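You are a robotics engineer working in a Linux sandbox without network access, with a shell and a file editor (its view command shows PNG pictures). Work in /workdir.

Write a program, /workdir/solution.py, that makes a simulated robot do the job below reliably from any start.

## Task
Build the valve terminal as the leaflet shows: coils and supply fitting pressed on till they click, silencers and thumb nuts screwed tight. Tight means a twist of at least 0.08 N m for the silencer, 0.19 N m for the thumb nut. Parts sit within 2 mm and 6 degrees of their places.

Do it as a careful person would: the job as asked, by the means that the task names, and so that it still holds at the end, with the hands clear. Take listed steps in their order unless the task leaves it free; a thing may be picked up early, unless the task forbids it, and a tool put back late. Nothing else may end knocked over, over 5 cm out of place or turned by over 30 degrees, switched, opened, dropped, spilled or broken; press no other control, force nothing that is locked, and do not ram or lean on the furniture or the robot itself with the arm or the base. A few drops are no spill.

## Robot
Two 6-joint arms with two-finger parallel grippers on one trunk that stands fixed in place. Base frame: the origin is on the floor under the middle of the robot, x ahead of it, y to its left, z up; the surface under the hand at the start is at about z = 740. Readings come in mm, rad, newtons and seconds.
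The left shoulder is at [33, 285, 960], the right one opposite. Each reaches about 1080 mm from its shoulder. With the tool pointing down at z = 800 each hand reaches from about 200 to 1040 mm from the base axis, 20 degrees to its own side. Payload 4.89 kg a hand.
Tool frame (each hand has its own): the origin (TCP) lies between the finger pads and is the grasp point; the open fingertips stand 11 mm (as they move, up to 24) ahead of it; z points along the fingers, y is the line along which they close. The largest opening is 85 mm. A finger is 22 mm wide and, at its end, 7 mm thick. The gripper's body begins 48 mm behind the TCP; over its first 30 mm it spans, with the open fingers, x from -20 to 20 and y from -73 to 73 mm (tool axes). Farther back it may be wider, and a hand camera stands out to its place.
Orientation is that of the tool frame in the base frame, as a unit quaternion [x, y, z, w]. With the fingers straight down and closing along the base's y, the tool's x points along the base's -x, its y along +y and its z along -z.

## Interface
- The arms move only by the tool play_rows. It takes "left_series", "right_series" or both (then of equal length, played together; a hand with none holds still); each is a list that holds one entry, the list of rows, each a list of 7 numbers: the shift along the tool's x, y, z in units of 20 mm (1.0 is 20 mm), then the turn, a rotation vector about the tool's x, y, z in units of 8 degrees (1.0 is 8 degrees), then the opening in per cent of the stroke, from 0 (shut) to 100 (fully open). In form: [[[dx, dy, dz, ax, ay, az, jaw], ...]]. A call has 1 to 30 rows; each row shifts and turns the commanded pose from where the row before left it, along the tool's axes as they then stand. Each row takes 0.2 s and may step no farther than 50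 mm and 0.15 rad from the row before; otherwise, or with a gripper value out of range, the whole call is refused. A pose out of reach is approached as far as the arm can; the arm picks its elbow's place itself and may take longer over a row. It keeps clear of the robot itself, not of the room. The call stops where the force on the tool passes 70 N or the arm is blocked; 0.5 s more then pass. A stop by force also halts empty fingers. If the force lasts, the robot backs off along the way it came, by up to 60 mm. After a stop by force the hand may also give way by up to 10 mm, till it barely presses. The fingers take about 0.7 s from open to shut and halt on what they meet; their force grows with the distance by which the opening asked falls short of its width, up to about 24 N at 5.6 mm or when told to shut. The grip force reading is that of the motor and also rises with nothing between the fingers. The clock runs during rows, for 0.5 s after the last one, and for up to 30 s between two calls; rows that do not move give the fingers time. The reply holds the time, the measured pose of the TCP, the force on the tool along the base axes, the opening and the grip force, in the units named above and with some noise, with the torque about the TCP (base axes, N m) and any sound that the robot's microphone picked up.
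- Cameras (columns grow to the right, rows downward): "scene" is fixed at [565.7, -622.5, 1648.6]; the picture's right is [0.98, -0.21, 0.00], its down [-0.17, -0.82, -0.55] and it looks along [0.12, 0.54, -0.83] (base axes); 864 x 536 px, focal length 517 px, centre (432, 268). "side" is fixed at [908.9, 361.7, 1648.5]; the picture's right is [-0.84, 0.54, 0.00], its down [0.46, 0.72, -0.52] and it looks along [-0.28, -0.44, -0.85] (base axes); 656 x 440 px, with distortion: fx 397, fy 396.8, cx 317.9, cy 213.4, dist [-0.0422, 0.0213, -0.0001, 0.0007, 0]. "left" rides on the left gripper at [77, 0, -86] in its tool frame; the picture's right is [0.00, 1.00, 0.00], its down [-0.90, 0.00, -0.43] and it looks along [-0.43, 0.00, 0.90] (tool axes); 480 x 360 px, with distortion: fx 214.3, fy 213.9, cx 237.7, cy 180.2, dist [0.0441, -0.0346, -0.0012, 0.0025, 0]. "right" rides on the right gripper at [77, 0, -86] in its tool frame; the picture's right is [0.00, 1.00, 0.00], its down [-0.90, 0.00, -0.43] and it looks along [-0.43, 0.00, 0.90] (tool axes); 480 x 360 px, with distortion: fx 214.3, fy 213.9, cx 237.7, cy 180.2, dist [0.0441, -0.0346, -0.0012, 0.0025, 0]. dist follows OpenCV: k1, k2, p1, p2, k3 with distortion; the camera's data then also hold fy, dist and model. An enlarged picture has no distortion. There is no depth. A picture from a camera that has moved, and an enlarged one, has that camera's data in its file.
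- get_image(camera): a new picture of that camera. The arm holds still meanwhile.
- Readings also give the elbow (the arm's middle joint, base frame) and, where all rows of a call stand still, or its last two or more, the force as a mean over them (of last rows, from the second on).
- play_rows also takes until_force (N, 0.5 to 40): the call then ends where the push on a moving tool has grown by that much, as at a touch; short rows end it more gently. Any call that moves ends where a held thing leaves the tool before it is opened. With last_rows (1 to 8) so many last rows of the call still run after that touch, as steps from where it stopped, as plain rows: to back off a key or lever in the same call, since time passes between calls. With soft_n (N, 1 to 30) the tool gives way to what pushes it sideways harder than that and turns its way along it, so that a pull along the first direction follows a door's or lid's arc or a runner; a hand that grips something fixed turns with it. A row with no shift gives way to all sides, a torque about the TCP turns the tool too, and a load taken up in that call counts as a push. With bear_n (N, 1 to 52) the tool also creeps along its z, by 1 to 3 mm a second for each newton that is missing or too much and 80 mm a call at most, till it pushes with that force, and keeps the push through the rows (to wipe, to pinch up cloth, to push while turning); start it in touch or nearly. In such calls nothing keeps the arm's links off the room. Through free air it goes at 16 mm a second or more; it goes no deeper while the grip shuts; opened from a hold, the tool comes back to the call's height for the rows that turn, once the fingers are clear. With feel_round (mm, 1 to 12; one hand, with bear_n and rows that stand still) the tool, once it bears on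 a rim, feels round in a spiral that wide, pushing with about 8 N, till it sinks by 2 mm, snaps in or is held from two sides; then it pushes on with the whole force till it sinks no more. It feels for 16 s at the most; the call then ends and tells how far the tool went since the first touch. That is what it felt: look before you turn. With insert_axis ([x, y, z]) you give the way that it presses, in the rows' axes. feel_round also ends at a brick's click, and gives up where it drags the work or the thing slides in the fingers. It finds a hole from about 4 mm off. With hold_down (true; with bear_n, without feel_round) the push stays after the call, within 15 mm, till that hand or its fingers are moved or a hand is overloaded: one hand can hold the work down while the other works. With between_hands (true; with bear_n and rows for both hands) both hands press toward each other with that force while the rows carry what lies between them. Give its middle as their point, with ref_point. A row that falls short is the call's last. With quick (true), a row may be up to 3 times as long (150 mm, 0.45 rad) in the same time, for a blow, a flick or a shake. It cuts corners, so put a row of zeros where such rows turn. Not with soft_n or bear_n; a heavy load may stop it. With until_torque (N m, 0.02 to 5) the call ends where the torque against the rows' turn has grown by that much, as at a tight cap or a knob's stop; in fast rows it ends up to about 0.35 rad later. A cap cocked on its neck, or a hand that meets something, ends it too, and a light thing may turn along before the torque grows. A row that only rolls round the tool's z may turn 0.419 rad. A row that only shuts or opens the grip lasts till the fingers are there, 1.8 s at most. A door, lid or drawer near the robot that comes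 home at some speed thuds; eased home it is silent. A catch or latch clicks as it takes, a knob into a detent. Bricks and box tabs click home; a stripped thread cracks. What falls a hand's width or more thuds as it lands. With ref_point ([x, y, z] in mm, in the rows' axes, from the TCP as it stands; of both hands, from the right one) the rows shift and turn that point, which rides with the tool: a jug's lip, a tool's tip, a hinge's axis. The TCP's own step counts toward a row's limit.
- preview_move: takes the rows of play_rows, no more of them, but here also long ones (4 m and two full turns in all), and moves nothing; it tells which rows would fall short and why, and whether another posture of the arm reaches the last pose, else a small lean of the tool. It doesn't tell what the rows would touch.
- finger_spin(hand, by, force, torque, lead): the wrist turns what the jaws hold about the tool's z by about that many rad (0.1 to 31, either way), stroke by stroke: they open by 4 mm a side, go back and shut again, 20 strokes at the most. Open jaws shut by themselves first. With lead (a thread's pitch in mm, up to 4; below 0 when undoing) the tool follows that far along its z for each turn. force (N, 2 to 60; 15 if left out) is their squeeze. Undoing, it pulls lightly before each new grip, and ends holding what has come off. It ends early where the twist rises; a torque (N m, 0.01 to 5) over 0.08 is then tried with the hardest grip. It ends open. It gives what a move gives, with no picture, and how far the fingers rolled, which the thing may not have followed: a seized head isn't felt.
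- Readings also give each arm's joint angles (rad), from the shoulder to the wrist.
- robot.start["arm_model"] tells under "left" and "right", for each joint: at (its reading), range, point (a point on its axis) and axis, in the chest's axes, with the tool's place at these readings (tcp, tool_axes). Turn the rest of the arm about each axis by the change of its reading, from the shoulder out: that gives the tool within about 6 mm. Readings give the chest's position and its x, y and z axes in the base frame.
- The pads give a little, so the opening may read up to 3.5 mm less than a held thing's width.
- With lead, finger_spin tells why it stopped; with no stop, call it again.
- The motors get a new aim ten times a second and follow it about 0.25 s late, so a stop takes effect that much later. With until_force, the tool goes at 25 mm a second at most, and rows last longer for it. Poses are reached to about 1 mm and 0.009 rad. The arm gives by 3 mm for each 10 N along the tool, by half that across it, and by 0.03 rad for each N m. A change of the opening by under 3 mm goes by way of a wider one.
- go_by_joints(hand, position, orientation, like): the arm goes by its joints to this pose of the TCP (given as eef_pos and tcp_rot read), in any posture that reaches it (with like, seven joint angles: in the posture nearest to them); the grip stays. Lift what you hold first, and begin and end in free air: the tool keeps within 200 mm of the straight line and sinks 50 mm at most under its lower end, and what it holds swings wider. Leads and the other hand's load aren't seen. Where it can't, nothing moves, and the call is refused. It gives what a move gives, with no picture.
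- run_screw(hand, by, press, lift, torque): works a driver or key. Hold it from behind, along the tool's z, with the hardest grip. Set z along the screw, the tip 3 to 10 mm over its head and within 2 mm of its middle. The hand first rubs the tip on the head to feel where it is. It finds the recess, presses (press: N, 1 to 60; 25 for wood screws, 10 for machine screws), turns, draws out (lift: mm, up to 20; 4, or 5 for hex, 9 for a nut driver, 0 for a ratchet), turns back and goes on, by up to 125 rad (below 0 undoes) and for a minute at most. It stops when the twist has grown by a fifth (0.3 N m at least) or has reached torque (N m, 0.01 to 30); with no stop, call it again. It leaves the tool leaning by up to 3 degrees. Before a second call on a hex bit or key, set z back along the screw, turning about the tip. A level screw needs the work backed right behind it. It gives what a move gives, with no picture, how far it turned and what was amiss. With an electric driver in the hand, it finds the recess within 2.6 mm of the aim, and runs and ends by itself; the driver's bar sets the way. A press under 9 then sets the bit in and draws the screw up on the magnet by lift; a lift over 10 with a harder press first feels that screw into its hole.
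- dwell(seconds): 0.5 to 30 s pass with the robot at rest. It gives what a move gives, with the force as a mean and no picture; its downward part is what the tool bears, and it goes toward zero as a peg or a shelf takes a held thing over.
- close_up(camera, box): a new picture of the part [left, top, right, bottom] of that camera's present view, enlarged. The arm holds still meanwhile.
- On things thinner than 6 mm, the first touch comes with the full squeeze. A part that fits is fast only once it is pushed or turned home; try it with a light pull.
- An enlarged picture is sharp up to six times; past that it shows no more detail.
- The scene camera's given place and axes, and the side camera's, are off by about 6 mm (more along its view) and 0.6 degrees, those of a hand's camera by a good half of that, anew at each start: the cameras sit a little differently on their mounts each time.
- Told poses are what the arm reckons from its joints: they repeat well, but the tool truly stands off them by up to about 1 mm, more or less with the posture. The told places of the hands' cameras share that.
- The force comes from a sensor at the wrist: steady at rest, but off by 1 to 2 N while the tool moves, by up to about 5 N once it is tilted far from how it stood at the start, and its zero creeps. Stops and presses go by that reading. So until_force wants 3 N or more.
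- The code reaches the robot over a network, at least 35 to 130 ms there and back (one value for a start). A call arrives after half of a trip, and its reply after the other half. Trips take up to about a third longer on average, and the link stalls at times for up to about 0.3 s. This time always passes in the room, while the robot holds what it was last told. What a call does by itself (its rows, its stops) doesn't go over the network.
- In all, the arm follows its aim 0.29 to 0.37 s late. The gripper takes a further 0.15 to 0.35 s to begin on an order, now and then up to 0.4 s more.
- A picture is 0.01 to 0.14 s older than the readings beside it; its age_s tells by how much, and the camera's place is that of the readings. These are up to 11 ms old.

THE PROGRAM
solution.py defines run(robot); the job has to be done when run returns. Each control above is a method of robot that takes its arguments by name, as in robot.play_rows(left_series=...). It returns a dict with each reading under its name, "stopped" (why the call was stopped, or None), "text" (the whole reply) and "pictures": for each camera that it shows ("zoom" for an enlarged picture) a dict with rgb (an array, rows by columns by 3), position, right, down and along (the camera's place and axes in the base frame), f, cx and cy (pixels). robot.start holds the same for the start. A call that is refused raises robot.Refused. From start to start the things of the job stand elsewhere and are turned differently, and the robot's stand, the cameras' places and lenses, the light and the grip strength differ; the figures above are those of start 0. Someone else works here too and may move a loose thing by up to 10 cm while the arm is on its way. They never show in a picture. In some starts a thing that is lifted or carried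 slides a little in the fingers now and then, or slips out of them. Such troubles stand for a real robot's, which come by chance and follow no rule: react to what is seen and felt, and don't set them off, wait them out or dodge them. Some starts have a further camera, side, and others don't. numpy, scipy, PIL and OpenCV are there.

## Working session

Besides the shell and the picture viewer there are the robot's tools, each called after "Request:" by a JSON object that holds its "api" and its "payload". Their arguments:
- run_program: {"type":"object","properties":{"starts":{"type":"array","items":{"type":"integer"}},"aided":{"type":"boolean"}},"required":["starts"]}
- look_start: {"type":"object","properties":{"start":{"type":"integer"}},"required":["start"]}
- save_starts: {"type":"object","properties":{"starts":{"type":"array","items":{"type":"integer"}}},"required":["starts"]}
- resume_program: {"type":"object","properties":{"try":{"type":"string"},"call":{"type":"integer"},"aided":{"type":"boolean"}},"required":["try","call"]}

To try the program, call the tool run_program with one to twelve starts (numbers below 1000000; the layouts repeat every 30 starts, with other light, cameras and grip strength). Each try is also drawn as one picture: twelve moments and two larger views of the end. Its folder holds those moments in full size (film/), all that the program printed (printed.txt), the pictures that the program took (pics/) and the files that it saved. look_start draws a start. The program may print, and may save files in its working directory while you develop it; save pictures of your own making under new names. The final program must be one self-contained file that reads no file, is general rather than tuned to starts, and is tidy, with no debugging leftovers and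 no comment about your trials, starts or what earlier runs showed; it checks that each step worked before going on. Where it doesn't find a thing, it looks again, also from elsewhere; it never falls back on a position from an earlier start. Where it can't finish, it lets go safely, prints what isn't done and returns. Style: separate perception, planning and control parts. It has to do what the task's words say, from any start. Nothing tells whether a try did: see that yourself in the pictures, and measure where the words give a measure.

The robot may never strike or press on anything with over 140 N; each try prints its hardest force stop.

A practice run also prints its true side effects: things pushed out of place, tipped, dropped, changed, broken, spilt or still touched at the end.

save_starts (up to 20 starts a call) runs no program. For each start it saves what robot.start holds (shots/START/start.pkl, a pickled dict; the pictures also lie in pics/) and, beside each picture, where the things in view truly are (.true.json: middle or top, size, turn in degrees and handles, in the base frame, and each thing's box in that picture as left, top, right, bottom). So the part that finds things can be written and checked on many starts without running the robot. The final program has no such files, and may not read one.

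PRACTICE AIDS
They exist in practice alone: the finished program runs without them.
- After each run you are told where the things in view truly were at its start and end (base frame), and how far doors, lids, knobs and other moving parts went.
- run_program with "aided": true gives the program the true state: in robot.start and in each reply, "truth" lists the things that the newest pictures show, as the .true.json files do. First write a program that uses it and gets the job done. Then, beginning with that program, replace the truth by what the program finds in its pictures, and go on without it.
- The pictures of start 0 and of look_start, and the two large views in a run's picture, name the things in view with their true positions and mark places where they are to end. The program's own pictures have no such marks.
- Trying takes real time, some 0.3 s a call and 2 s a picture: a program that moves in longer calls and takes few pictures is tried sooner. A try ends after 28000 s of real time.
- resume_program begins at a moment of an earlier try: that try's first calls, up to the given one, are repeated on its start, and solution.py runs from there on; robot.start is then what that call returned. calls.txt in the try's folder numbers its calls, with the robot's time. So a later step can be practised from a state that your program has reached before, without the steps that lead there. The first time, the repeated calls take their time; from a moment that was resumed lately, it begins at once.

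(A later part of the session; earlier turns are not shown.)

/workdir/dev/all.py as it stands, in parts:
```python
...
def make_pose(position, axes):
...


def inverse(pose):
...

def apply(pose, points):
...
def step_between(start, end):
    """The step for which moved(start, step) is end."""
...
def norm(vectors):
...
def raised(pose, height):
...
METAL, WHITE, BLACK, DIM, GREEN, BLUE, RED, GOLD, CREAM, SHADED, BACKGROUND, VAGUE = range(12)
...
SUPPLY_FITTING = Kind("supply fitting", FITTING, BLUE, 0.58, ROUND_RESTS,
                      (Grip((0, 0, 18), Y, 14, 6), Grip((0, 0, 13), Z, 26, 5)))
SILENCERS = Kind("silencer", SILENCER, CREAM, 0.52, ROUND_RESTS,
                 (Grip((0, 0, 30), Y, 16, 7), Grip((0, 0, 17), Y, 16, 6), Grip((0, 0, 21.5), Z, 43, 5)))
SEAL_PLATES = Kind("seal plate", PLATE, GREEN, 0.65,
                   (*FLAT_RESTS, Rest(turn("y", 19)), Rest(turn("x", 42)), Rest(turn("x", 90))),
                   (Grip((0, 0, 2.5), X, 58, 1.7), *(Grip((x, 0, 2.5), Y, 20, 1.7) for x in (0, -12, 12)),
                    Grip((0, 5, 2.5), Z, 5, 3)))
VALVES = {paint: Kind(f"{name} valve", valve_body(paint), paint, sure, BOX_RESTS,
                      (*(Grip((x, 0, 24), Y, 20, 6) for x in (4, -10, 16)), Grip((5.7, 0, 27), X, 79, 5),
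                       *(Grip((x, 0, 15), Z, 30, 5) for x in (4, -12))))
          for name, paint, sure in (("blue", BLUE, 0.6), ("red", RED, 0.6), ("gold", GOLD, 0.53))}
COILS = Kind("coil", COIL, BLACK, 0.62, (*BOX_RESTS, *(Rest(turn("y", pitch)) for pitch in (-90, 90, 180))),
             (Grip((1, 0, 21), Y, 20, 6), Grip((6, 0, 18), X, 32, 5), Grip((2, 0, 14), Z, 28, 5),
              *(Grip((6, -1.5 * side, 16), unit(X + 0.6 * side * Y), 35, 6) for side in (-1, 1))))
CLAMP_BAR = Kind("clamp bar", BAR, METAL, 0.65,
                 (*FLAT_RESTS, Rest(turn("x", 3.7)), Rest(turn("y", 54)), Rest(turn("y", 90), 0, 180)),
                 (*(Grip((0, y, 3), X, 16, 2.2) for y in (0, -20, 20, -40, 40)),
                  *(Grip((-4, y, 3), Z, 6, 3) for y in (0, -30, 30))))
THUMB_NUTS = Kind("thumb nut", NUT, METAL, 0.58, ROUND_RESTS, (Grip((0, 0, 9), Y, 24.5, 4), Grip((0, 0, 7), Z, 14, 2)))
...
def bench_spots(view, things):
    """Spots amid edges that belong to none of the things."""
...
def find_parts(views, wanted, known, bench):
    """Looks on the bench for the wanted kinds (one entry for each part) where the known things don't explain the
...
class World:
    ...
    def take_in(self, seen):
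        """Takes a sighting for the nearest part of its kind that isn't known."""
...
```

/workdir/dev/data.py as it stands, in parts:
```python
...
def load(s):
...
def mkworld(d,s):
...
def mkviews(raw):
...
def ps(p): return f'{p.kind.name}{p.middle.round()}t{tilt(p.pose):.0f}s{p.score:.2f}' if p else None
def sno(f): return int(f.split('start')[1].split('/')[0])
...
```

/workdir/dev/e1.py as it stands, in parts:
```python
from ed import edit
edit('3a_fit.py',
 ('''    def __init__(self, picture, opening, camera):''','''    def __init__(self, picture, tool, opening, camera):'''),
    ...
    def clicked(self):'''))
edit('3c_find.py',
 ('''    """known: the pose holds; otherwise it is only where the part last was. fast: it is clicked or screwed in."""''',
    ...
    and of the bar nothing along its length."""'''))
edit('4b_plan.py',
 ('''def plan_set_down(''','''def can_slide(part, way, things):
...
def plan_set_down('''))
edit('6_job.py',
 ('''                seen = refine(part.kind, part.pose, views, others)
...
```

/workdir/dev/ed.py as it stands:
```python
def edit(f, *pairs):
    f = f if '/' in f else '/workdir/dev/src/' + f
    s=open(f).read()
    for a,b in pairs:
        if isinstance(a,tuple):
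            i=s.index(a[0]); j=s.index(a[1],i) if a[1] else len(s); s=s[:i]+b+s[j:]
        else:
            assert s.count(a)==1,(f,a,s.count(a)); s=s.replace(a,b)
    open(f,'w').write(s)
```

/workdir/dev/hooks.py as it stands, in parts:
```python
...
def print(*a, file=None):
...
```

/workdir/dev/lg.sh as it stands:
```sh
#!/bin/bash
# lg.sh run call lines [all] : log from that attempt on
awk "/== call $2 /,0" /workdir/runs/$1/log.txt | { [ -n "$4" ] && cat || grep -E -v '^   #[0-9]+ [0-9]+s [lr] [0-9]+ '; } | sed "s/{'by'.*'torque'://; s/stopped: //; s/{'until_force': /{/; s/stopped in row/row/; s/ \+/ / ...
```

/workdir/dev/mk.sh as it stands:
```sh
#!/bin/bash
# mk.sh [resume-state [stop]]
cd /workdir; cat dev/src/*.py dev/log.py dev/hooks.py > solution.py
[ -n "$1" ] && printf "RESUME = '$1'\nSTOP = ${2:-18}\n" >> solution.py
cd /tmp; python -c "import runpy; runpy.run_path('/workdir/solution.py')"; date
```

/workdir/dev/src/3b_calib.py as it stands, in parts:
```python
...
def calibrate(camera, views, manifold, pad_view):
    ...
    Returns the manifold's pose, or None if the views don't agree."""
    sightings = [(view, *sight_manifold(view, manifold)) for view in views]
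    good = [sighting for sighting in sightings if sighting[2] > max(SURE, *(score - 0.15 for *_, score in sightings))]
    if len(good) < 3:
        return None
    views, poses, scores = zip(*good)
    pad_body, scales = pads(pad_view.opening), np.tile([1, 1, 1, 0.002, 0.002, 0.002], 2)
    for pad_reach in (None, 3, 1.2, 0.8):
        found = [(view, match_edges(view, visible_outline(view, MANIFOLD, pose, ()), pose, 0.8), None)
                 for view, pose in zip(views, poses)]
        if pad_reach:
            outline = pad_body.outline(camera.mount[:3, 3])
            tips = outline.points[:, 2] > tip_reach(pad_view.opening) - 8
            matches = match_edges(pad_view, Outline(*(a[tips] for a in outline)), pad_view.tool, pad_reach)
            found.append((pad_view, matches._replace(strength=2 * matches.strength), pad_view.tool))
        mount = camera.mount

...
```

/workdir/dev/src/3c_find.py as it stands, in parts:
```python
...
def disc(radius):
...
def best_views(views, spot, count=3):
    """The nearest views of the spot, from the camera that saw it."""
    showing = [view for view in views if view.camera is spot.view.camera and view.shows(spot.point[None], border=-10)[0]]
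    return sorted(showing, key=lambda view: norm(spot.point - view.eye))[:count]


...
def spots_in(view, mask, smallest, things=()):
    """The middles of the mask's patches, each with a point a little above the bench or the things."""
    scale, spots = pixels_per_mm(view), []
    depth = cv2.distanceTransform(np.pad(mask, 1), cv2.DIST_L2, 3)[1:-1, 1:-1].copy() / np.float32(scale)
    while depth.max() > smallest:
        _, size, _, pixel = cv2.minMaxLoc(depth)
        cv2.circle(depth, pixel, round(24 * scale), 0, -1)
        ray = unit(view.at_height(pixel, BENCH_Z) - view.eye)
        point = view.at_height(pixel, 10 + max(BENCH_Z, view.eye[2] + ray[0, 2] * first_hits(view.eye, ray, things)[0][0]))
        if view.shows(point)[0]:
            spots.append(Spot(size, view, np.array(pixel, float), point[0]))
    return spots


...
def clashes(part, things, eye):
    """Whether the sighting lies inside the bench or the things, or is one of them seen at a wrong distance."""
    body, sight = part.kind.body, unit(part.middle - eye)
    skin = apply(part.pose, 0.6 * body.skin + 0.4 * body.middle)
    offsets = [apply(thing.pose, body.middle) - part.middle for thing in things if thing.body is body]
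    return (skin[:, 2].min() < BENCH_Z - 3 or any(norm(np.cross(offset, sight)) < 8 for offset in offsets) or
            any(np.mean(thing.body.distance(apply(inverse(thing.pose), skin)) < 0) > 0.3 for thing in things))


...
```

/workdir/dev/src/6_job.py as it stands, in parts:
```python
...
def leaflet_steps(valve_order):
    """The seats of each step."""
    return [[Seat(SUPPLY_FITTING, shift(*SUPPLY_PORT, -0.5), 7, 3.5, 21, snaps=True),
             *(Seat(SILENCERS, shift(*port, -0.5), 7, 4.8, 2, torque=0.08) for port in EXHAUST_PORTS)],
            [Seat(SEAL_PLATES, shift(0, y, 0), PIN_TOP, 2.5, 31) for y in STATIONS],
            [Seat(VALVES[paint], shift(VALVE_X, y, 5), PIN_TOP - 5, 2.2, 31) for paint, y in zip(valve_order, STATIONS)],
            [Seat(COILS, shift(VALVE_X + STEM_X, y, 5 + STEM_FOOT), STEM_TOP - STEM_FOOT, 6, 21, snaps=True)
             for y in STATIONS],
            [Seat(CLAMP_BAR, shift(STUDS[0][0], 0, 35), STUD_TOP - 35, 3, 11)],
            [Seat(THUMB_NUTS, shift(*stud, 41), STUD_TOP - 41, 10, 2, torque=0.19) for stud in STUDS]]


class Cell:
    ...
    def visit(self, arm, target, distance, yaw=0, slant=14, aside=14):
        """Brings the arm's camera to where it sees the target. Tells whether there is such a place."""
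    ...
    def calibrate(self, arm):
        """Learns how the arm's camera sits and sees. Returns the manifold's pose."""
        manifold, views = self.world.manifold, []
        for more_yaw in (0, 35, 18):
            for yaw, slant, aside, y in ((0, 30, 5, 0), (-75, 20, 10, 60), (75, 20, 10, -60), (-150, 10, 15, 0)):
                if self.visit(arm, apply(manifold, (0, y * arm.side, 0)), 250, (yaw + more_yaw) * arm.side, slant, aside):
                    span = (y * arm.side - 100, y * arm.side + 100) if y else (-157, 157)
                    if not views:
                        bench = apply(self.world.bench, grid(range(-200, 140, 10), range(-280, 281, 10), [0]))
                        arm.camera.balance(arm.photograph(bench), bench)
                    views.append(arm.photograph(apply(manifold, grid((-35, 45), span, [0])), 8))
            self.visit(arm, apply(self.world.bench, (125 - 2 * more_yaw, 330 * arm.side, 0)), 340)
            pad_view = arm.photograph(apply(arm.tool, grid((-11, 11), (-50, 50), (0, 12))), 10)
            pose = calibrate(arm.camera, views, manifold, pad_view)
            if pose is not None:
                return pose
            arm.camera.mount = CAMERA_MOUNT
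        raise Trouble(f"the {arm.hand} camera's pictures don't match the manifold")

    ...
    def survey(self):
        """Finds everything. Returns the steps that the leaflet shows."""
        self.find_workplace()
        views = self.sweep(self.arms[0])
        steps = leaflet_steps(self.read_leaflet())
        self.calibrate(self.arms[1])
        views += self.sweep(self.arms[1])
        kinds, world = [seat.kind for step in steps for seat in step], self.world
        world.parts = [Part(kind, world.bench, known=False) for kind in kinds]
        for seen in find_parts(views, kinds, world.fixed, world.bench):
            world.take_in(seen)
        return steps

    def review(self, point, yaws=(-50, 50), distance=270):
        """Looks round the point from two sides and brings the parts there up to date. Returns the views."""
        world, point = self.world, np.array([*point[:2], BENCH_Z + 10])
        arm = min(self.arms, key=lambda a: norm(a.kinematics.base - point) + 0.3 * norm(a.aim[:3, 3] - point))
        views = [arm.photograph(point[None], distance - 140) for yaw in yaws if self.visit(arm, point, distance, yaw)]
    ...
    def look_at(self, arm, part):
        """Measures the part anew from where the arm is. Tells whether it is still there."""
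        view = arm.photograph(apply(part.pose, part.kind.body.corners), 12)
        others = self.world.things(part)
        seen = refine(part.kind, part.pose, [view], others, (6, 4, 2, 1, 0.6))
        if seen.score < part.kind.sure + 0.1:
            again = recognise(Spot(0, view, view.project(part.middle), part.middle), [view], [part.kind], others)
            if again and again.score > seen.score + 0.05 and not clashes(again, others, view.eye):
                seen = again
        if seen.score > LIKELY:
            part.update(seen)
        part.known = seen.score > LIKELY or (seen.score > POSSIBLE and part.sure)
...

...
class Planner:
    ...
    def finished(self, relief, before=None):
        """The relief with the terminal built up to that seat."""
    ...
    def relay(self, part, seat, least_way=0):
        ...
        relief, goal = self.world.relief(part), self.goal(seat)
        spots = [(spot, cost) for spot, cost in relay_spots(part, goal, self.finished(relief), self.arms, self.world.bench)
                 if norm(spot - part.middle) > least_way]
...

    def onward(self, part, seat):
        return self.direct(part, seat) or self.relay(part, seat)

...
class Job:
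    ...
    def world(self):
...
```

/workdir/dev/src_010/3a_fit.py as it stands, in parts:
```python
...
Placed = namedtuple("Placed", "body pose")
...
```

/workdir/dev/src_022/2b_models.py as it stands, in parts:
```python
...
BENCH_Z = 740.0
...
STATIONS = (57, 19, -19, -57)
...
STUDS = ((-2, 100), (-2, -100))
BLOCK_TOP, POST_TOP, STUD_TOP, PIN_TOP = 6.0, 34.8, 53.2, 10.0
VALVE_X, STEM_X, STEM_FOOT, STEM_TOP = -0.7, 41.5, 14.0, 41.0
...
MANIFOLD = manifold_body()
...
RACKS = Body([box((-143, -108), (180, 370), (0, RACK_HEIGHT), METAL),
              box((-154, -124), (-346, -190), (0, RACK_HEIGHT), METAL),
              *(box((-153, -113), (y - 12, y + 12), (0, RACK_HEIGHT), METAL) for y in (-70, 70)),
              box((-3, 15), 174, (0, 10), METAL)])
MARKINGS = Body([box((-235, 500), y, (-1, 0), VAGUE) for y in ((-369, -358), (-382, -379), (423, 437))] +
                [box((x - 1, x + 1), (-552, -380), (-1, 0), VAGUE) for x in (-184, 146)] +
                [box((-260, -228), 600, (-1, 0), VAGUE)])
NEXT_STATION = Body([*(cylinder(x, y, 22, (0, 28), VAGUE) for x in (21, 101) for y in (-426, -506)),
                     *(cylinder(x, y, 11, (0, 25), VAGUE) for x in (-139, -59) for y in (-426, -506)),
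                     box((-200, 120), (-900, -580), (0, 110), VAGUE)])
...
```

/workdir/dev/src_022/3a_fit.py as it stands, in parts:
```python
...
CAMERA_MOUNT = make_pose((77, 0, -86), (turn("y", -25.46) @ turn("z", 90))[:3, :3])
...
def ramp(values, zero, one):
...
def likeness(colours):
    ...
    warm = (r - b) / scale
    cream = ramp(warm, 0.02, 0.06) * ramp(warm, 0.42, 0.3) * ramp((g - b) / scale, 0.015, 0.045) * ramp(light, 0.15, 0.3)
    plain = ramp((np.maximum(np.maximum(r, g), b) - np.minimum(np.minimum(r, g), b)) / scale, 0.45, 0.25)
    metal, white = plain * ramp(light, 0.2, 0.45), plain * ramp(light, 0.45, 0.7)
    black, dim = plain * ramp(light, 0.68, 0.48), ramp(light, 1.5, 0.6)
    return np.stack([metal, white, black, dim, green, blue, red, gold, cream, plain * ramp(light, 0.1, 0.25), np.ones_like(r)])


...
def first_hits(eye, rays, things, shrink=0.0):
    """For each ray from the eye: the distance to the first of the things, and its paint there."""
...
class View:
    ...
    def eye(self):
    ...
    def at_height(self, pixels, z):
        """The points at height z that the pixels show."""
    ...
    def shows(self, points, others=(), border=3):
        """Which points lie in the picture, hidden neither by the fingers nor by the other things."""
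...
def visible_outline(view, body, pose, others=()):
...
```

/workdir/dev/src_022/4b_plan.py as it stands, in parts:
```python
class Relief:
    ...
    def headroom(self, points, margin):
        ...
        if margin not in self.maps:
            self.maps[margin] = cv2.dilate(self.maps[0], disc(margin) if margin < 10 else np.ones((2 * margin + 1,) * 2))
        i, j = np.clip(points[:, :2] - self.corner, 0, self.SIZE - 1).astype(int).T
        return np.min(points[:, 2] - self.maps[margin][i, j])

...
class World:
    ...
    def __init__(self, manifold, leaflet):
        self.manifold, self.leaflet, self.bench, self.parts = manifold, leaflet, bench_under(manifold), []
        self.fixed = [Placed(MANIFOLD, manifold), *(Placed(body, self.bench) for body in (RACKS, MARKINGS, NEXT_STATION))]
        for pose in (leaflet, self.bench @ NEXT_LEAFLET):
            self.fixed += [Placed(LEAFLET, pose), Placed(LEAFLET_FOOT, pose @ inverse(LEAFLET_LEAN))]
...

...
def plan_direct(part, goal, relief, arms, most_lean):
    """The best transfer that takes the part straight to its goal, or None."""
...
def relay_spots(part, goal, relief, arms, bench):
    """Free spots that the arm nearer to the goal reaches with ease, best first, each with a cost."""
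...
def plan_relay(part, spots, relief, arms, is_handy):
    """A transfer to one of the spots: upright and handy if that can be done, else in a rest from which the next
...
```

```bash
cd /workdir/dev; cat > e.py <<'EOF'
from ed import edit
edit('3a_fit.py',
('''    cream = ramp(warm, 0.02, 0.06) * ramp(warm, 0.42, 0.3) * ramp((g - b) / scale, 0.015, 0.045) * ramp(light, 0.15, 0.3)
''','''    cream = (ramp(warm, 0.02, 0.06) * ramp(warm, 0.42, 0.3) * ramp((g - b) / scale, 0.015, 0.045) *
             ramp(light, 0.15, 0.3))
'''),
('''    black, dim = plain * ramp(light, 0.68, 0.48), ramp(light, 1.5, 0.6)
    return np.stack([metal, white, black, dim, green, blue, red, gold, cream, plain * ramp(light, 0.1, 0.25), np.ones_like(r)])
''','''    black, dim, shaded = plain * ramp(light, 0.68, 0.48), ramp(light, 1.5, 0.6), plain * ramp(light, 0.1, 0.25)
    return np.stack([metal, white, black, dim, green, blue, red, gold, cream, shaded, np.ones_like(r)])
'''))
edit('3c_find.py',
('''    showing = [view for view in views if view.camera is spot.view.camera and view.shows(spot.point[None], border=-10)[0]]
''','''    showing = [view for view in views
               if view.camera is spot.view.camera and view.shows(spot.point[None], border=-10)[0]]
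'''),
('''        point = view.at_height(pixel, 10 + max(BENCH_Z, view.eye[2] + ray[0, 2] * first_hits(view.eye, ray, things)[0][0]))
''','''        surface = max(BENCH_Z, view.eye[2] + ray[0, 2] * first_hits(view.eye, ray, things)[0][0])
        point = view.at_height(pixel, surface + 10)
'''))
edit('4b_plan.py',
('''            self.maps[margin] = cv2.dilate(self.maps[0], disc(margin) if margin < 10 else np.ones((2 * margin + 1,) * 2))
''','''            kernel = disc(margin) if margin < 10 else np.ones((2 * margin + 1,) * 2)
            self.maps[margin] = cv2.dilate(self.maps[0], kernel)
'''),
('''        self.fixed = [Placed(MANIFOLD, manifold), *(Placed(body, self.bench) for body in (RACKS, MARKINGS, NEXT_STATION))]
''','''        self.fixed = [Placed(MANIFOLD, manifold)]
        self.fixed += [Placed(body, self.bench) for body in (RACKS, MARKINGS, NEXT_STATION)]
'''))
edit('6_job.py',
('''2.2, 31) for paint, y in zip(valve_order, STATIONS)],''','''2.2, 31)
             for paint, y in zip(valve_order, STATIONS)],'''),
(('''                if self.visit(arm, apply(manifold, (0, y * arm.side, 0))''','''                    if not views:'''),
'''                y, yaw = y * arm.side, (yaw + more_yaw) * arm.side
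                if self.visit(arm, apply(manifold, (0, y, 0)), 250, yaw, slant, aside):
                    span = (y - 100, y + 100) if y else (-157, 157)
'''),
(('''        spots = [(spot, cost) for spot, cost in relay_spots(part, goal''','''    def onward'''),
'''        spots = relay_spots(part, goal, self.finished(relief), self.arms, self.world.bench)
        spots = [(spot, cost) for spot, cost in spots if norm(spot - part.middle) > least_way]
        later = self.finished(relief, before=seat)
        return plan_relay(part, spots, relief, self.arms,
                          lambda there: plan_direct(there, goal, later, self.arms, seat.lean))

'''))
edit('2b_models.py', ('BLOCK_TOP, POST_TOP, STUD_TOP, PIN_TOP = 6.0, 34.8,', 'POST_TOP, STUD_TOP, PIN_TOP = 34.8,'))
edit('3b_calib.py', ('visible_outline(view, MANIFOLD, pose, ())','visible_outline(view, MANIFOLD, pose)'))
EOF
python e.py; grep -h calibrated ../runs/02[23]_*/log.txt | sed 's/.*\] \[//; s/\].*//' | python -c "
import sys,numpy as np
a=np.loadtxt(sys.stdin); print(a.mean(0).round(2),a.std(0).round(2),np.abs(a).max(0).round(2))"
python - <<'EOF'
from data import *
o=[]
for s in range(30):
    d=pickle.load(open(f'/workdir/shots/{s}/start.pkl','rb'))
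    for h in('left','right'):
        p=d['pictures'][h]; T=make_pose(d[h+'_eef_pos'],Rotation.from_quat(d[h+'_tcp_rot']).as_matrix())
        m=inverse(T)@make_pose(p['position'],np.c_[p['right'],p['down'],p['along']]); e=step_between(CAMERA_MOUNT,m); o.append([*e[:3],*np.degrees(e[3:]),p['f'],*d['chest position']])
o=np.array(o); print(o.mean(0).round(2),o.std(0).round(2))
EOF
grep -h -o "heard: [a-z ]*" ../runs/02[0-3]_*/log.txt | sort | uniq -c
```

```text
[ 0.08 -0.19  0.44 -0.04  0.06 -0.05] [2.44 2.24 4.74 0.19 0.26 0.26] [ 7.39  5.07 11.44  0.6   0.72  0.59]
[  0.01  -0.09   0.01   0.    -0.03   0.   214.3    0.05   0.01 960.  ] [0.6  0.47 0.39 0.07 0.05 0.06 0.   0.11 0.1  0.09]
    171 heard: snap 
      1 heard: thud 
```

```bash
cd /workdir/dev; sed -i 's/STUD_TOP - 35, 3, 11)/STUD_TOP - 35, 4.5, 11)/' src/6_job.py; cat tsurv.py sv.py; for s in 95 100 108; do grep -E "stray|review" ../runs/023_start$s/log.txt | cut -c1-150 | head -30 | tail -12; echo; done
```

```text
from data import *
import time
ALL=[SUPPLY_FITTING,*[SILENCERS]*2,*[SEAL_PLATES]*4,VALVES[BLUE],VALVES[BLUE],VALVES[RED],VALVES[GOLD],*[COILS]*4,CLAMP_BAR,*[THUMB_NUTS]*2]
for pat in sys.argv[1:]:
  for f in sorted(glob.glob(f'/workdir/runs/{pat}/d000_views.pkl')):
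    raw,st,_=pickle.load(open(f,'rb')); V=mkviews(raw); W,P=mkworld(st,sno(f)); t=time.time()
    F=find_parts(V,ALL,W.fixed,W.bench); miss=[]
    for T in truth(sno(f)%30):
        c=[norm(p.middle-T['centre']) for p in F if p.kind.name in T['name']]
        if not c or min(c)>5: miss.append((T['name'],T['centre'],c and round(float(min(c)))))
    print(f.split('/')[-2],len(F),f'{time.time()-t:.0f}s',*[ps(p) for p in F if p.score<p.kind.sure+.03 or (tilt(p.pose)>25 and p.kind is not SEAL_PLATES)],*(['MISS']+miss if miss else []),flush=True)
from data import *
# sv.py run/dNNN[:x,y[,r]] ... : crops of review views
ims=[]
for a in sys.argv[1:]:
    f,_,q=a.partition(':'); raw,_,st=pickle.load(open(f'/workdir/runs/{f}_views.pkl','rb')); q=[float(x) for x in q.split(',')] if q else None
    for v in mkviews(raw):
        im=np.ascontiguousarray(v.rgb[:,:,::-1])
        if q:
            p=np.array([*q[:2],750]); c=v.project(p)
            if not v.shows(p[None])[0]: continue
            z=200/((q+[50])[2]*v.f/norm(p-v.eye)); ims.append(cv2.warpAffine(im,np.c_[z*np.eye(2),(200,150)-z*c],(400,300),flags=cv2.INTER_CUBIC))
        else: ims.append(cv2.resize(im,(400,300)))
sheet(ims[:9],3)
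stray seal plate[725.  51. 766.]t0s0.02 1s
review d17 [722.  -5.] 3 1s
stray seal plate[724.  50. 766.]t0s0.01 2s
review d18 [742.  -5.] 2 1s
review d19 [592.  -4.] 2 1s
review d20 [892.  -7.] 2 1s
review d21 [ 740. -185.] 2 1s
review d22 [743. 175.] 2 4s seal plate[596. 207. 754.]t1s0.81
review d24 [702.  77.] 2 1s seal plate[630.  42. 742.]t0s0.93
review d26 [729. 338.] 2 1s seal plate[797. 315. 741.]t0s0.93
review d38 [660.  20.] 2 2s seal plate[647.  16. 742.]t2s0.92
review d46 [626.  -0.] 2 1s

review d16 [672. -56.] 2 1s
stray seal plate[674.   1. 765.]t0s0.01 1s
review d17 [672. -56.] 3 1s
stray seal plate[675.   1. 765.]t0s0.01 1s
review d18 [692. -56.] 2 1s
review d19 [542. -55.] 2 1s
review d20 [842. -56.] 2 0s
review d21 [ 692. -236.] 2 1s
review d22 [692. 124.] 2 1s
review d23 [542. 125.] 2 1s seal plate[555. 247. 754.]t1s0.86

review d28 [671.  -4.] 2 14s GONE clamp bar
stray seal plate[673.  52. 765.]t0s0.02 1s
review d29 [671.  -4.] 3 16s
stray seal plate[671.  53. 765.]t0s0.02 2s
review d30 [691.  -4.] 2 13s
review d31 [541.  -4.] 2 24s
review d32 [841.  -4.] 2 0s
review d33 [ 691. -184.] 2 4s
review d34 [691. 176.] 2 7s
review d35 [541. 176.] 2 10s seal plate[554. 309. 753.]t0s0.84
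review d96 [550. -32.] 2 13s
stray clamp bar[571. -74. 742.]t0s0.85 33s
```

```bash
cd /workdir/dev; export OMP_NUM_THREADS=1 OPENBLAS_NUM_THREADS=1; cat > t.py <<'EOF'
import data
from data import *
ALL=[SUPPLY_FITTING,*[SILENCERS]*2,*[SEAL_PLATES]*4,VALVES[BLUE],VALVES[BLUE],VALVES[RED],VALVES[GOLD],*[COILS]*4,CLAMP_BAR,*[THUMB_NUTS]*2]
G=find_parts.__globals__; rec=G['recognise']
for r,p in (('023_start95',(596,207,753)),('023_start100',(556,248,753)),('023_start108',(554,310,753))):
    f=f'/workdir/runs/{r}/d000_views.pkl'; raw,st,_=pickle.load(open(f,'rb')); V=mkviews(raw); W,P=mkworld(st,sno(f))
    def rr(spot,views,kinds,others):
        s=rec(spot,views,kinds,others)
        if norm(spot.point-p)<45: print('  rec',V.index(spot.view),spot.point.round(),round(spot.size,1),[k.name for k in kinds if k is SEAL_PLATES],s and ps(s))
        return s
    G['recognise']=rr
    print(r,[(V.index(s.view),s.point.round(),round(s.size,1)) for v in V for s in bench_spots(v,W.fixed) if norm(s.point-p)<45])
    F=find_parts(V,ALL,W.fixed,W.bench); print([ps(x) for x in F if x.kind in (SEAL_PLATES,CLAMP_BAR)])
EOF
timeout 500 python -u t.py; python sv.py 023_start95/d000:596,207,80 023_start100/d000:556,248,80 023_start108/d000:554,310,80
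```

```text
023_start95 [(5, array([629., 206., 750.]), 8.9), (5, array([569., 198., 750.]), 7.1), (13, array([568., 202., 750.]), 8.6), (13, array([627., 208., 750.]), 7.2), (13, array([571., 222., 750.]), 4.6), (14, array([569., 209., 750.]), 8.1), (14, array([626., 206., 750.]), 5.4), (14, array([571., 228., 750.]), 5.2)]
  rec 5 [629. 206. 750.] 8.9 ['seal plate'] seal plate[599. 208. 752.]t1s0.92
  rec 13 [568. 202. 750.] 8.6 ['seal plate'] seal plate[596. 207. 752.]t0s0.86
  rec 14 [569. 209. 750.] 8.1 ['seal plate'] seal plate[596. 207. 752.]t0s0.85
  rec 14 [571. 228. 750.] 5.2 ['seal plate'] seal plate[596. 207. 752.]t0s0.85
['clamp bar[575.  11. 753.]t0s0.96', 'seal plate[676. 222. 741.]t1s0.95', 'seal plate[729. 338. 742.]t2s0.91', 'seal plate[580. 330. 752.]t22s0.88']
023_start100 [(13, array([578., 239., 750.]), 9.7), (13, array([574., 260., 750.]), 4.8), (14, array([578., 244., 750.]), 9.7), (14, array([522., 239., 750.]), 3.4), (14, array([572., 266., 750.]), 3.0), (15, array([579., 251., 750.]), 10.3), (15, array([574., 273., 750.]), 5.1), (15, array([520., 238., 750.]), 4.9), (15, array([521., 259., 750.]), 3.4)]
  rec 15 [579. 251. 750.] 10.3 ['seal plate'] seal plate[555. 247. 752.]t0s0.89
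  rec 14 [578. 244. 750.] 9.7 ['seal plate'] seal plate[555. 247. 752.]t0s0.89
  rec 13 [578. 239. 750.] 9.7 ['seal plate'] seal plate[555. 247. 752.]t0s0.89
  rec 15 [574. 273. 750.] 5.1 ['seal plate'] seal plate[555. 247. 752.]t0s0.89
  rec 15 [520. 238. 750.] 4.9 ['seal plate'] seal plate[555. 247. 752.]t0s0.89
  rec 14 [522. 239. 750.] 3.4 ['seal plate'] seal plate[555. 247. 752.]t0s0.89
  rec 14 [572. 266. 750.] 3.0 ['seal plate'] seal plate[555. 247. 752.]t0s0.89
['seal plate[510. 116. 741.]t0s0.94', 'seal plate[528. 181. 751.]t21s0.90', 'seal plate[548. 320. 748.]t50s0.86', 'clamp bar[505. -64. 751.]t2s0.83']
023_start108 [(13, array([581., 314., 750.]), 14.1), (13, array([574., 291., 750.]), 3.9), (13, array([521., 310., 750.]), 3.1), (14, array([581., 318., 750.]), 12.7), (15, array([581., 316., 750.]), 12.5), (15, array([572., 295., 750.]), 3.5), (15, array([521., 313., 750.]), 3.1)]
  rec 13 [581. 314. 750.] 14.1 ['seal plate'] seal plate[554. 310. 752.]t0s0.88
  rec 14 [581. 318. 750.] 12.7 ['seal plate'] seal plate[554. 310. 752.]t0s0.88
  rec 15 [581. 316. 750.] 12.5 ['seal plate'] seal plate[554. 310. 752.]t0s0.88
  rec 13 [574. 291. 750.] 3.9 ['seal plate'] seal plate[554. 310. 752.]t0s0.88
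  rec 15 [572. 295. 750.] 3.5 ['seal plate'] seal plate[554. 310. 752.]t0s0.88
['seal plate[570. 113. 741.]t1s0.94', 'seal plate[526. 261. 751.]t19s0.93', 'seal plate[535. 378. 741.]t1s0.92', 'clamp bar[550. -32. 749.]t90s0.62']
```

View /workdir/dev/v/a.png

```text
The path /workdir/dev/v/a.png does not exist. Please provide a valid path.
```

```bash
cd /workdir/dev; export OMP_NUM_THREADS=1 OPENBLAS_NUM_THREADS=1; cat > e.py <<'EOF'
from ed import edit
edit('3c_find.py',
('    skin = apply(part.pose, 0.6 * body.skin + 0.4 * body.middle)\n','    skin = apply(raised(part.pose, 2), 0.6 * body.skin + 0.4 * body.middle)\n'),
('skin[:, 2].min() < BENCH_Z - 3 or any','skin[:, 2].min() < BENCH_Z - 1 or any'))
EOF
python e.py; grep -n "def sheet" -A6 data.py; (timeout 560 python -u tsurv.py '023_*' > a.txt 2>&1 & timeout 560 python -u tsurv.py '022_*' > b.txt 2>&1; wait); cat a.txt b.txt
```

```text
49:def sheet(ims,cols,f='/workdir/v/a.png'):
50-    ims=list(ims)
51-    while len(ims)%cols: ims.append(0*ims[0])
52-    cv2.imwrite(f,np.vstack([np.hstack(ims[i:i+cols]) for i in range(0,len(ims),cols)]))
53-def mkworld(d,s):
54-    W=World(d['M'],d['L']); W.parts=[Part(KINDS[n],*r) for n,*r in d['parts']]
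55-    st=pickle.load(open(f'/workdir/shots/{s%30}/start.pkl','rb')); rob=types.SimpleNamespace(start=st); arms=[Arm(rob,'right'),Arm(rob,'left')]
023_start100 18 20s thumb nut[ 637. -264.  747.]t180s0.70
023_start102 18 21s
023_start103 18 16s
023_start105 18 19s
023_start106 18 15s MISS ('clamp bar', [591.0, 63.0, 743.0], 7)
023_start107 18 14s
023_start108 18 79s silencer[ 646. -173.  748.]t90s0.50 clamp bar[550. -32. 749.]t90s0.62 MISS ('clamp bar', [572.0, -81.0, 748.0], 54)
023_start93 18 19s coil[ 891. -134.  754.]t180s0.80
023_start95 18 81s thumb nut[818. -52. 747.]t180s0.74 gold valve[817. 168. 760.]t3s0.54 coil[ 764. -294.  754.]t0s0.61
023_start96 18 22s
023_start98 18 31s
023_start99 18 19s
022_start60 18 15s
022_start61 18 16s
022_start62 18 16s
022_start64 18 22s gold valve[515. 325. 760.]t0s0.56
022_start67 18 29s thumb nut[ 575. -322.  747.]t180s0.71 supply fitting[ 479. -217.  747.]t90s0.61 MISS ('clamp bar', [542.0, -135.0, 743.0], 8)
022_start71 18 38s gold valve[580. 140. 761.]t1s0.53
022_start74 18 26s coil[ 837. -304.  754.]t0s0.64 blue valve[774. 332. 759.]t0s0.61
022_start79 18 239s supply fitting[ 910. -103.  753.]t6s0.61 silencer[727. -82. 761.]t0s0.54 red valve[800. 420. 759.]t1s0.62 thumb nut[ 874. -167.  747.]t180s0.59 thumb nut[ 755. -237.  747.]t180s0.58 coil[ 722. -327.  754.]t0s0.61 coil[1027. -290.  754.]t0s0.60 silencer[843. 213. 752.]t81s0.47 MISS ('blue valve', [742.0, 119.0, 760.0], 6) ('silencer', [940.0, -219.0, 761.0], 253)
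022_start80 18 18s
022_start83 18 22s
022_start85 18 26s
022_start89 18 31s gold valve[816. 379. 759.]t2s0.55
```

```bash
cd /workdir/dev; python sv.py 023_start108/d000:572,-81,160 023_start108/d096:572,-81,160; W=200 ./lg.sh 023_start108 56 400 | grep -A12 "review d96"
```

```text
(no output)
```

View /workdir/v/a.png

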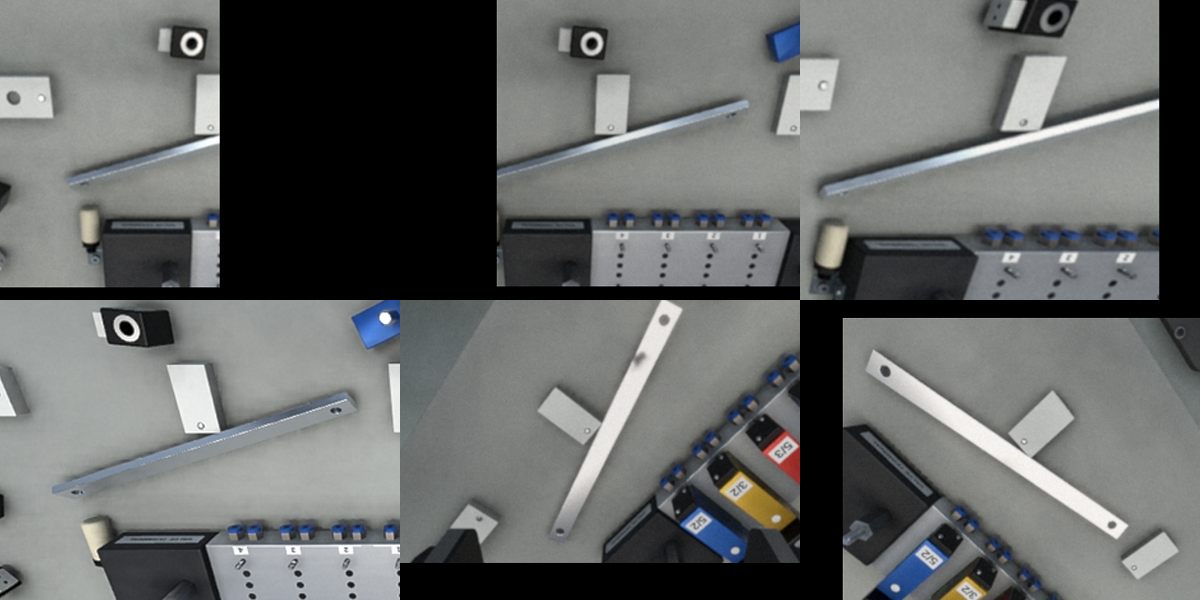

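```bash
cd /workdir/dev; grep -n "silencer" ../runs/023_start108/log.txt | cut -c1-140 | head; awk '/look d.* silencer\[ 64/,0' ../runs/023_start108/log.txt | head -16 | sed 's/ \+/ /g' | cut -c1-140; grep "^pick" ../runs/023_start108/log.txt | cut -c1-80 | tr '\n' ';' | sed 's/pick //g; s/final //g; s/lean 0 //g'
```

```text
29:survey 17 silencer[ 646. -173.  748.]t90s0.50 seal plate[671.  -4. 743.]t0s0.00 clamp bar[550. -32. 749.]t90s0.62
56:look d6 silencer[ 745. -115.  761.]t0s0.64 moved [ 0.3 -0.8 -0.  -0.   0.   0.3] True
57:pick silencer right final w 16 30.0 lean 0 cost 0 
69:in silencer True [-0.4  0.1  4.1] calls 2
81:confirm d10 silencer [ 0.2  0.3 -0.   0.   0.  14.6] 0.59
85:look d11 silencer[ 646. -175.  748.]t90s0.51 moved [ 0.2 -1.2  0.   0.   0.   1.7] True
87:look d12 silencer[ 646. -174.  748.]t90s0.49 moved [-0.1  1.   0.  -0.   0.   0. ] True
89:look d13 silencer[ 645. -174.  748.]t90s0.57 moved [-0.5 -0.4 -0.  -0.  -0.  -0.3] True
90:pick silencer right relay to [ 637. -174.  748.] tilt 90 w 0 0 lean 0 cost 0 rough
98:review d14 [ 615. -174.] 2 1s GONE silencer
look d11 silencer[ 646. -175. 748.]t90s0.51 moved [ 0.2 -1.2 0. 0. 0. 1.7] True
 #107 309s r 9 [ 645.8 -187.9 823.7] F [ 0.5 0.7 -1.4] Tz 0.03 w 48.5 
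look d12 silencer[ 646. -174. 748.]t90s0.49 moved [-0.1 1. 0. -0. 0. 0. ] True
 #109 314s r 18 [ 645.9 -177.9 834.7] F [-0.2 -0.4 -0.4] Tz -0.02 w 45.1 
look d13 silencer[ 645. -174. 748.]t90s0.57 moved [-0.5 -0.4 -0. -0. -0. -0.3] True
pick silencer right relay to [ 637. -174. 748.] tilt 90 w 0 0 lean 0 cost 0 rough
 #111 317s r 4 [ 645.5 -179.1 818.5] F [ 0.2 0. -0.3] Tz 0.0 w 0.0 
 #112 319s r 5 {'until_force': 8} [ 645. -178.5 805.4] F [ 0.2 -0.4 -0.1] Tz 0.01 w 0.0 
 #113 324s r 21 {'until_force': 4} [ 645.7 -178.4 779. ] F [-0.5 0.3 0.1] Tz 0.01 w 0.0 stopped in row 21: FORCE
 #114 328s r 15 {'bear_n': 10, 'until_force': 25} [ 619.1 -178.3 779.6] F [ 6.2 -1.1 8.9] Tz -0.04 w 0.0 
 #115 330s r 5 [ 615.8 -178.5 823.7] F [-0.5 -0.5 -0.9] Tz -0.01 w 0.0 
 #116 334s r 11 [ 623.2 -182.3 926.1] F [ 0. -0.2 -1.1] Tz -0.02 w 85.1 
 #118 338s r 18 [ 622.7 -165.3 925.8] F [ 0.1 -0.1 -0.3] Tz 0.0 w 85.1 
review d14 [ 615. -174.] 2 1s GONE silencer
== call 119 built 2 sim 338s real 414s cpu 90s
 #120 344s r 18 [ 623.5 -182.3 926. ] F [-0.2 0.1 -0.6] Tz -0.01 w 85.1 
supply fitting right w 14 28.0 cost 1 ;silencer right w 16 30.0 cost 0 ;silencer right relay to [ 637. -174.  748.] tilt 90 w 0 0 cost 0 rou;silencer right relay to [ 633. -174.  748.] tilt 90 w 0 0 cost 0 rou;silencer right relay to [ 760. -214.  748.] tilt 90 w 16 26.0 cost 2;silencer right relay to [ 738. -214.  740.] tilt 0 w 16 30.0 lean 30 cost 1;silencer right w 16 30.0 cost 0 ;seal plate left w 58 72.0 cost 3 ;seal plate left w 58 68.0 cost 6 ;seal plate left w 58 68.0 lean 1 cost 6 ;seal plate left w 20 34.0 lean 2 cost 15 ;blue valve left w 20 34.0 cost 1 ;red valve left w 20 34.0 cost 7 ;gold valve left w 20 34.0 lean 1 cost 7 ;blue valve left w 20 34.0 cost 5 ;coil right w 20 34.0 cost 1 ;coil right w 20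 34.0 cost 6 ;coil right w 20 34.0 cost 6 ;coil right w 20 34.0 cost 8 ;clamp bar right w 16 30.0 cost 15 ;thumb nut right w 24.5 38.5 cost 1 ;thumb nut right w 24.5 38.5 lean 8 cost 5 ;
```

```bash
cd /workdir/dev; cat > e.py <<'EOF'
from ed import edit
edit('6_job.py',
('''            world.take_in(seen)
        return steps
''','''            world.take_in(seen)
        for doubtful in [part for part in world.parts if part.known and not part.sure]:
            doubtful.known = False
            self.review(doubtful.middle)
            doubtful.known = True
        return steps
'''),
('"""Finds everything. Returns the steps','"""Finds everything, with a second look at what is in doubt. Returns the steps'))
EOF
python e.py; grep -B3 -A22 "lean 8 cost 5" ../runs/023_start108/log.txt | sed 's/ \+/ /g' | cut -c1-150 | grep -v "^ #[0-9]* [0-9]*s r [0-9]"; ./mk.sh
```

```text
== call 514 built 17 sim 1523s real 1403s cpu 304s
look d107 thumb nut[ 676. -326. 745.]t8s0.70 moved [-0.3 1.1 0. 0. -0. 13.2] True
pick thumb nut right final w 24.5 38.5 lean 8 cost 5 
hold d108 [ 3.3 -0.6 -3.1 5.8 3.9 -0.8] True 0.76
base d109 [ 0.2 0.3 -0. 0.1 -0. 0.1] 0.66
in thumb nut True [-1. -0.5 7.6] calls 7
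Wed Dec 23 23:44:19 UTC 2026
```

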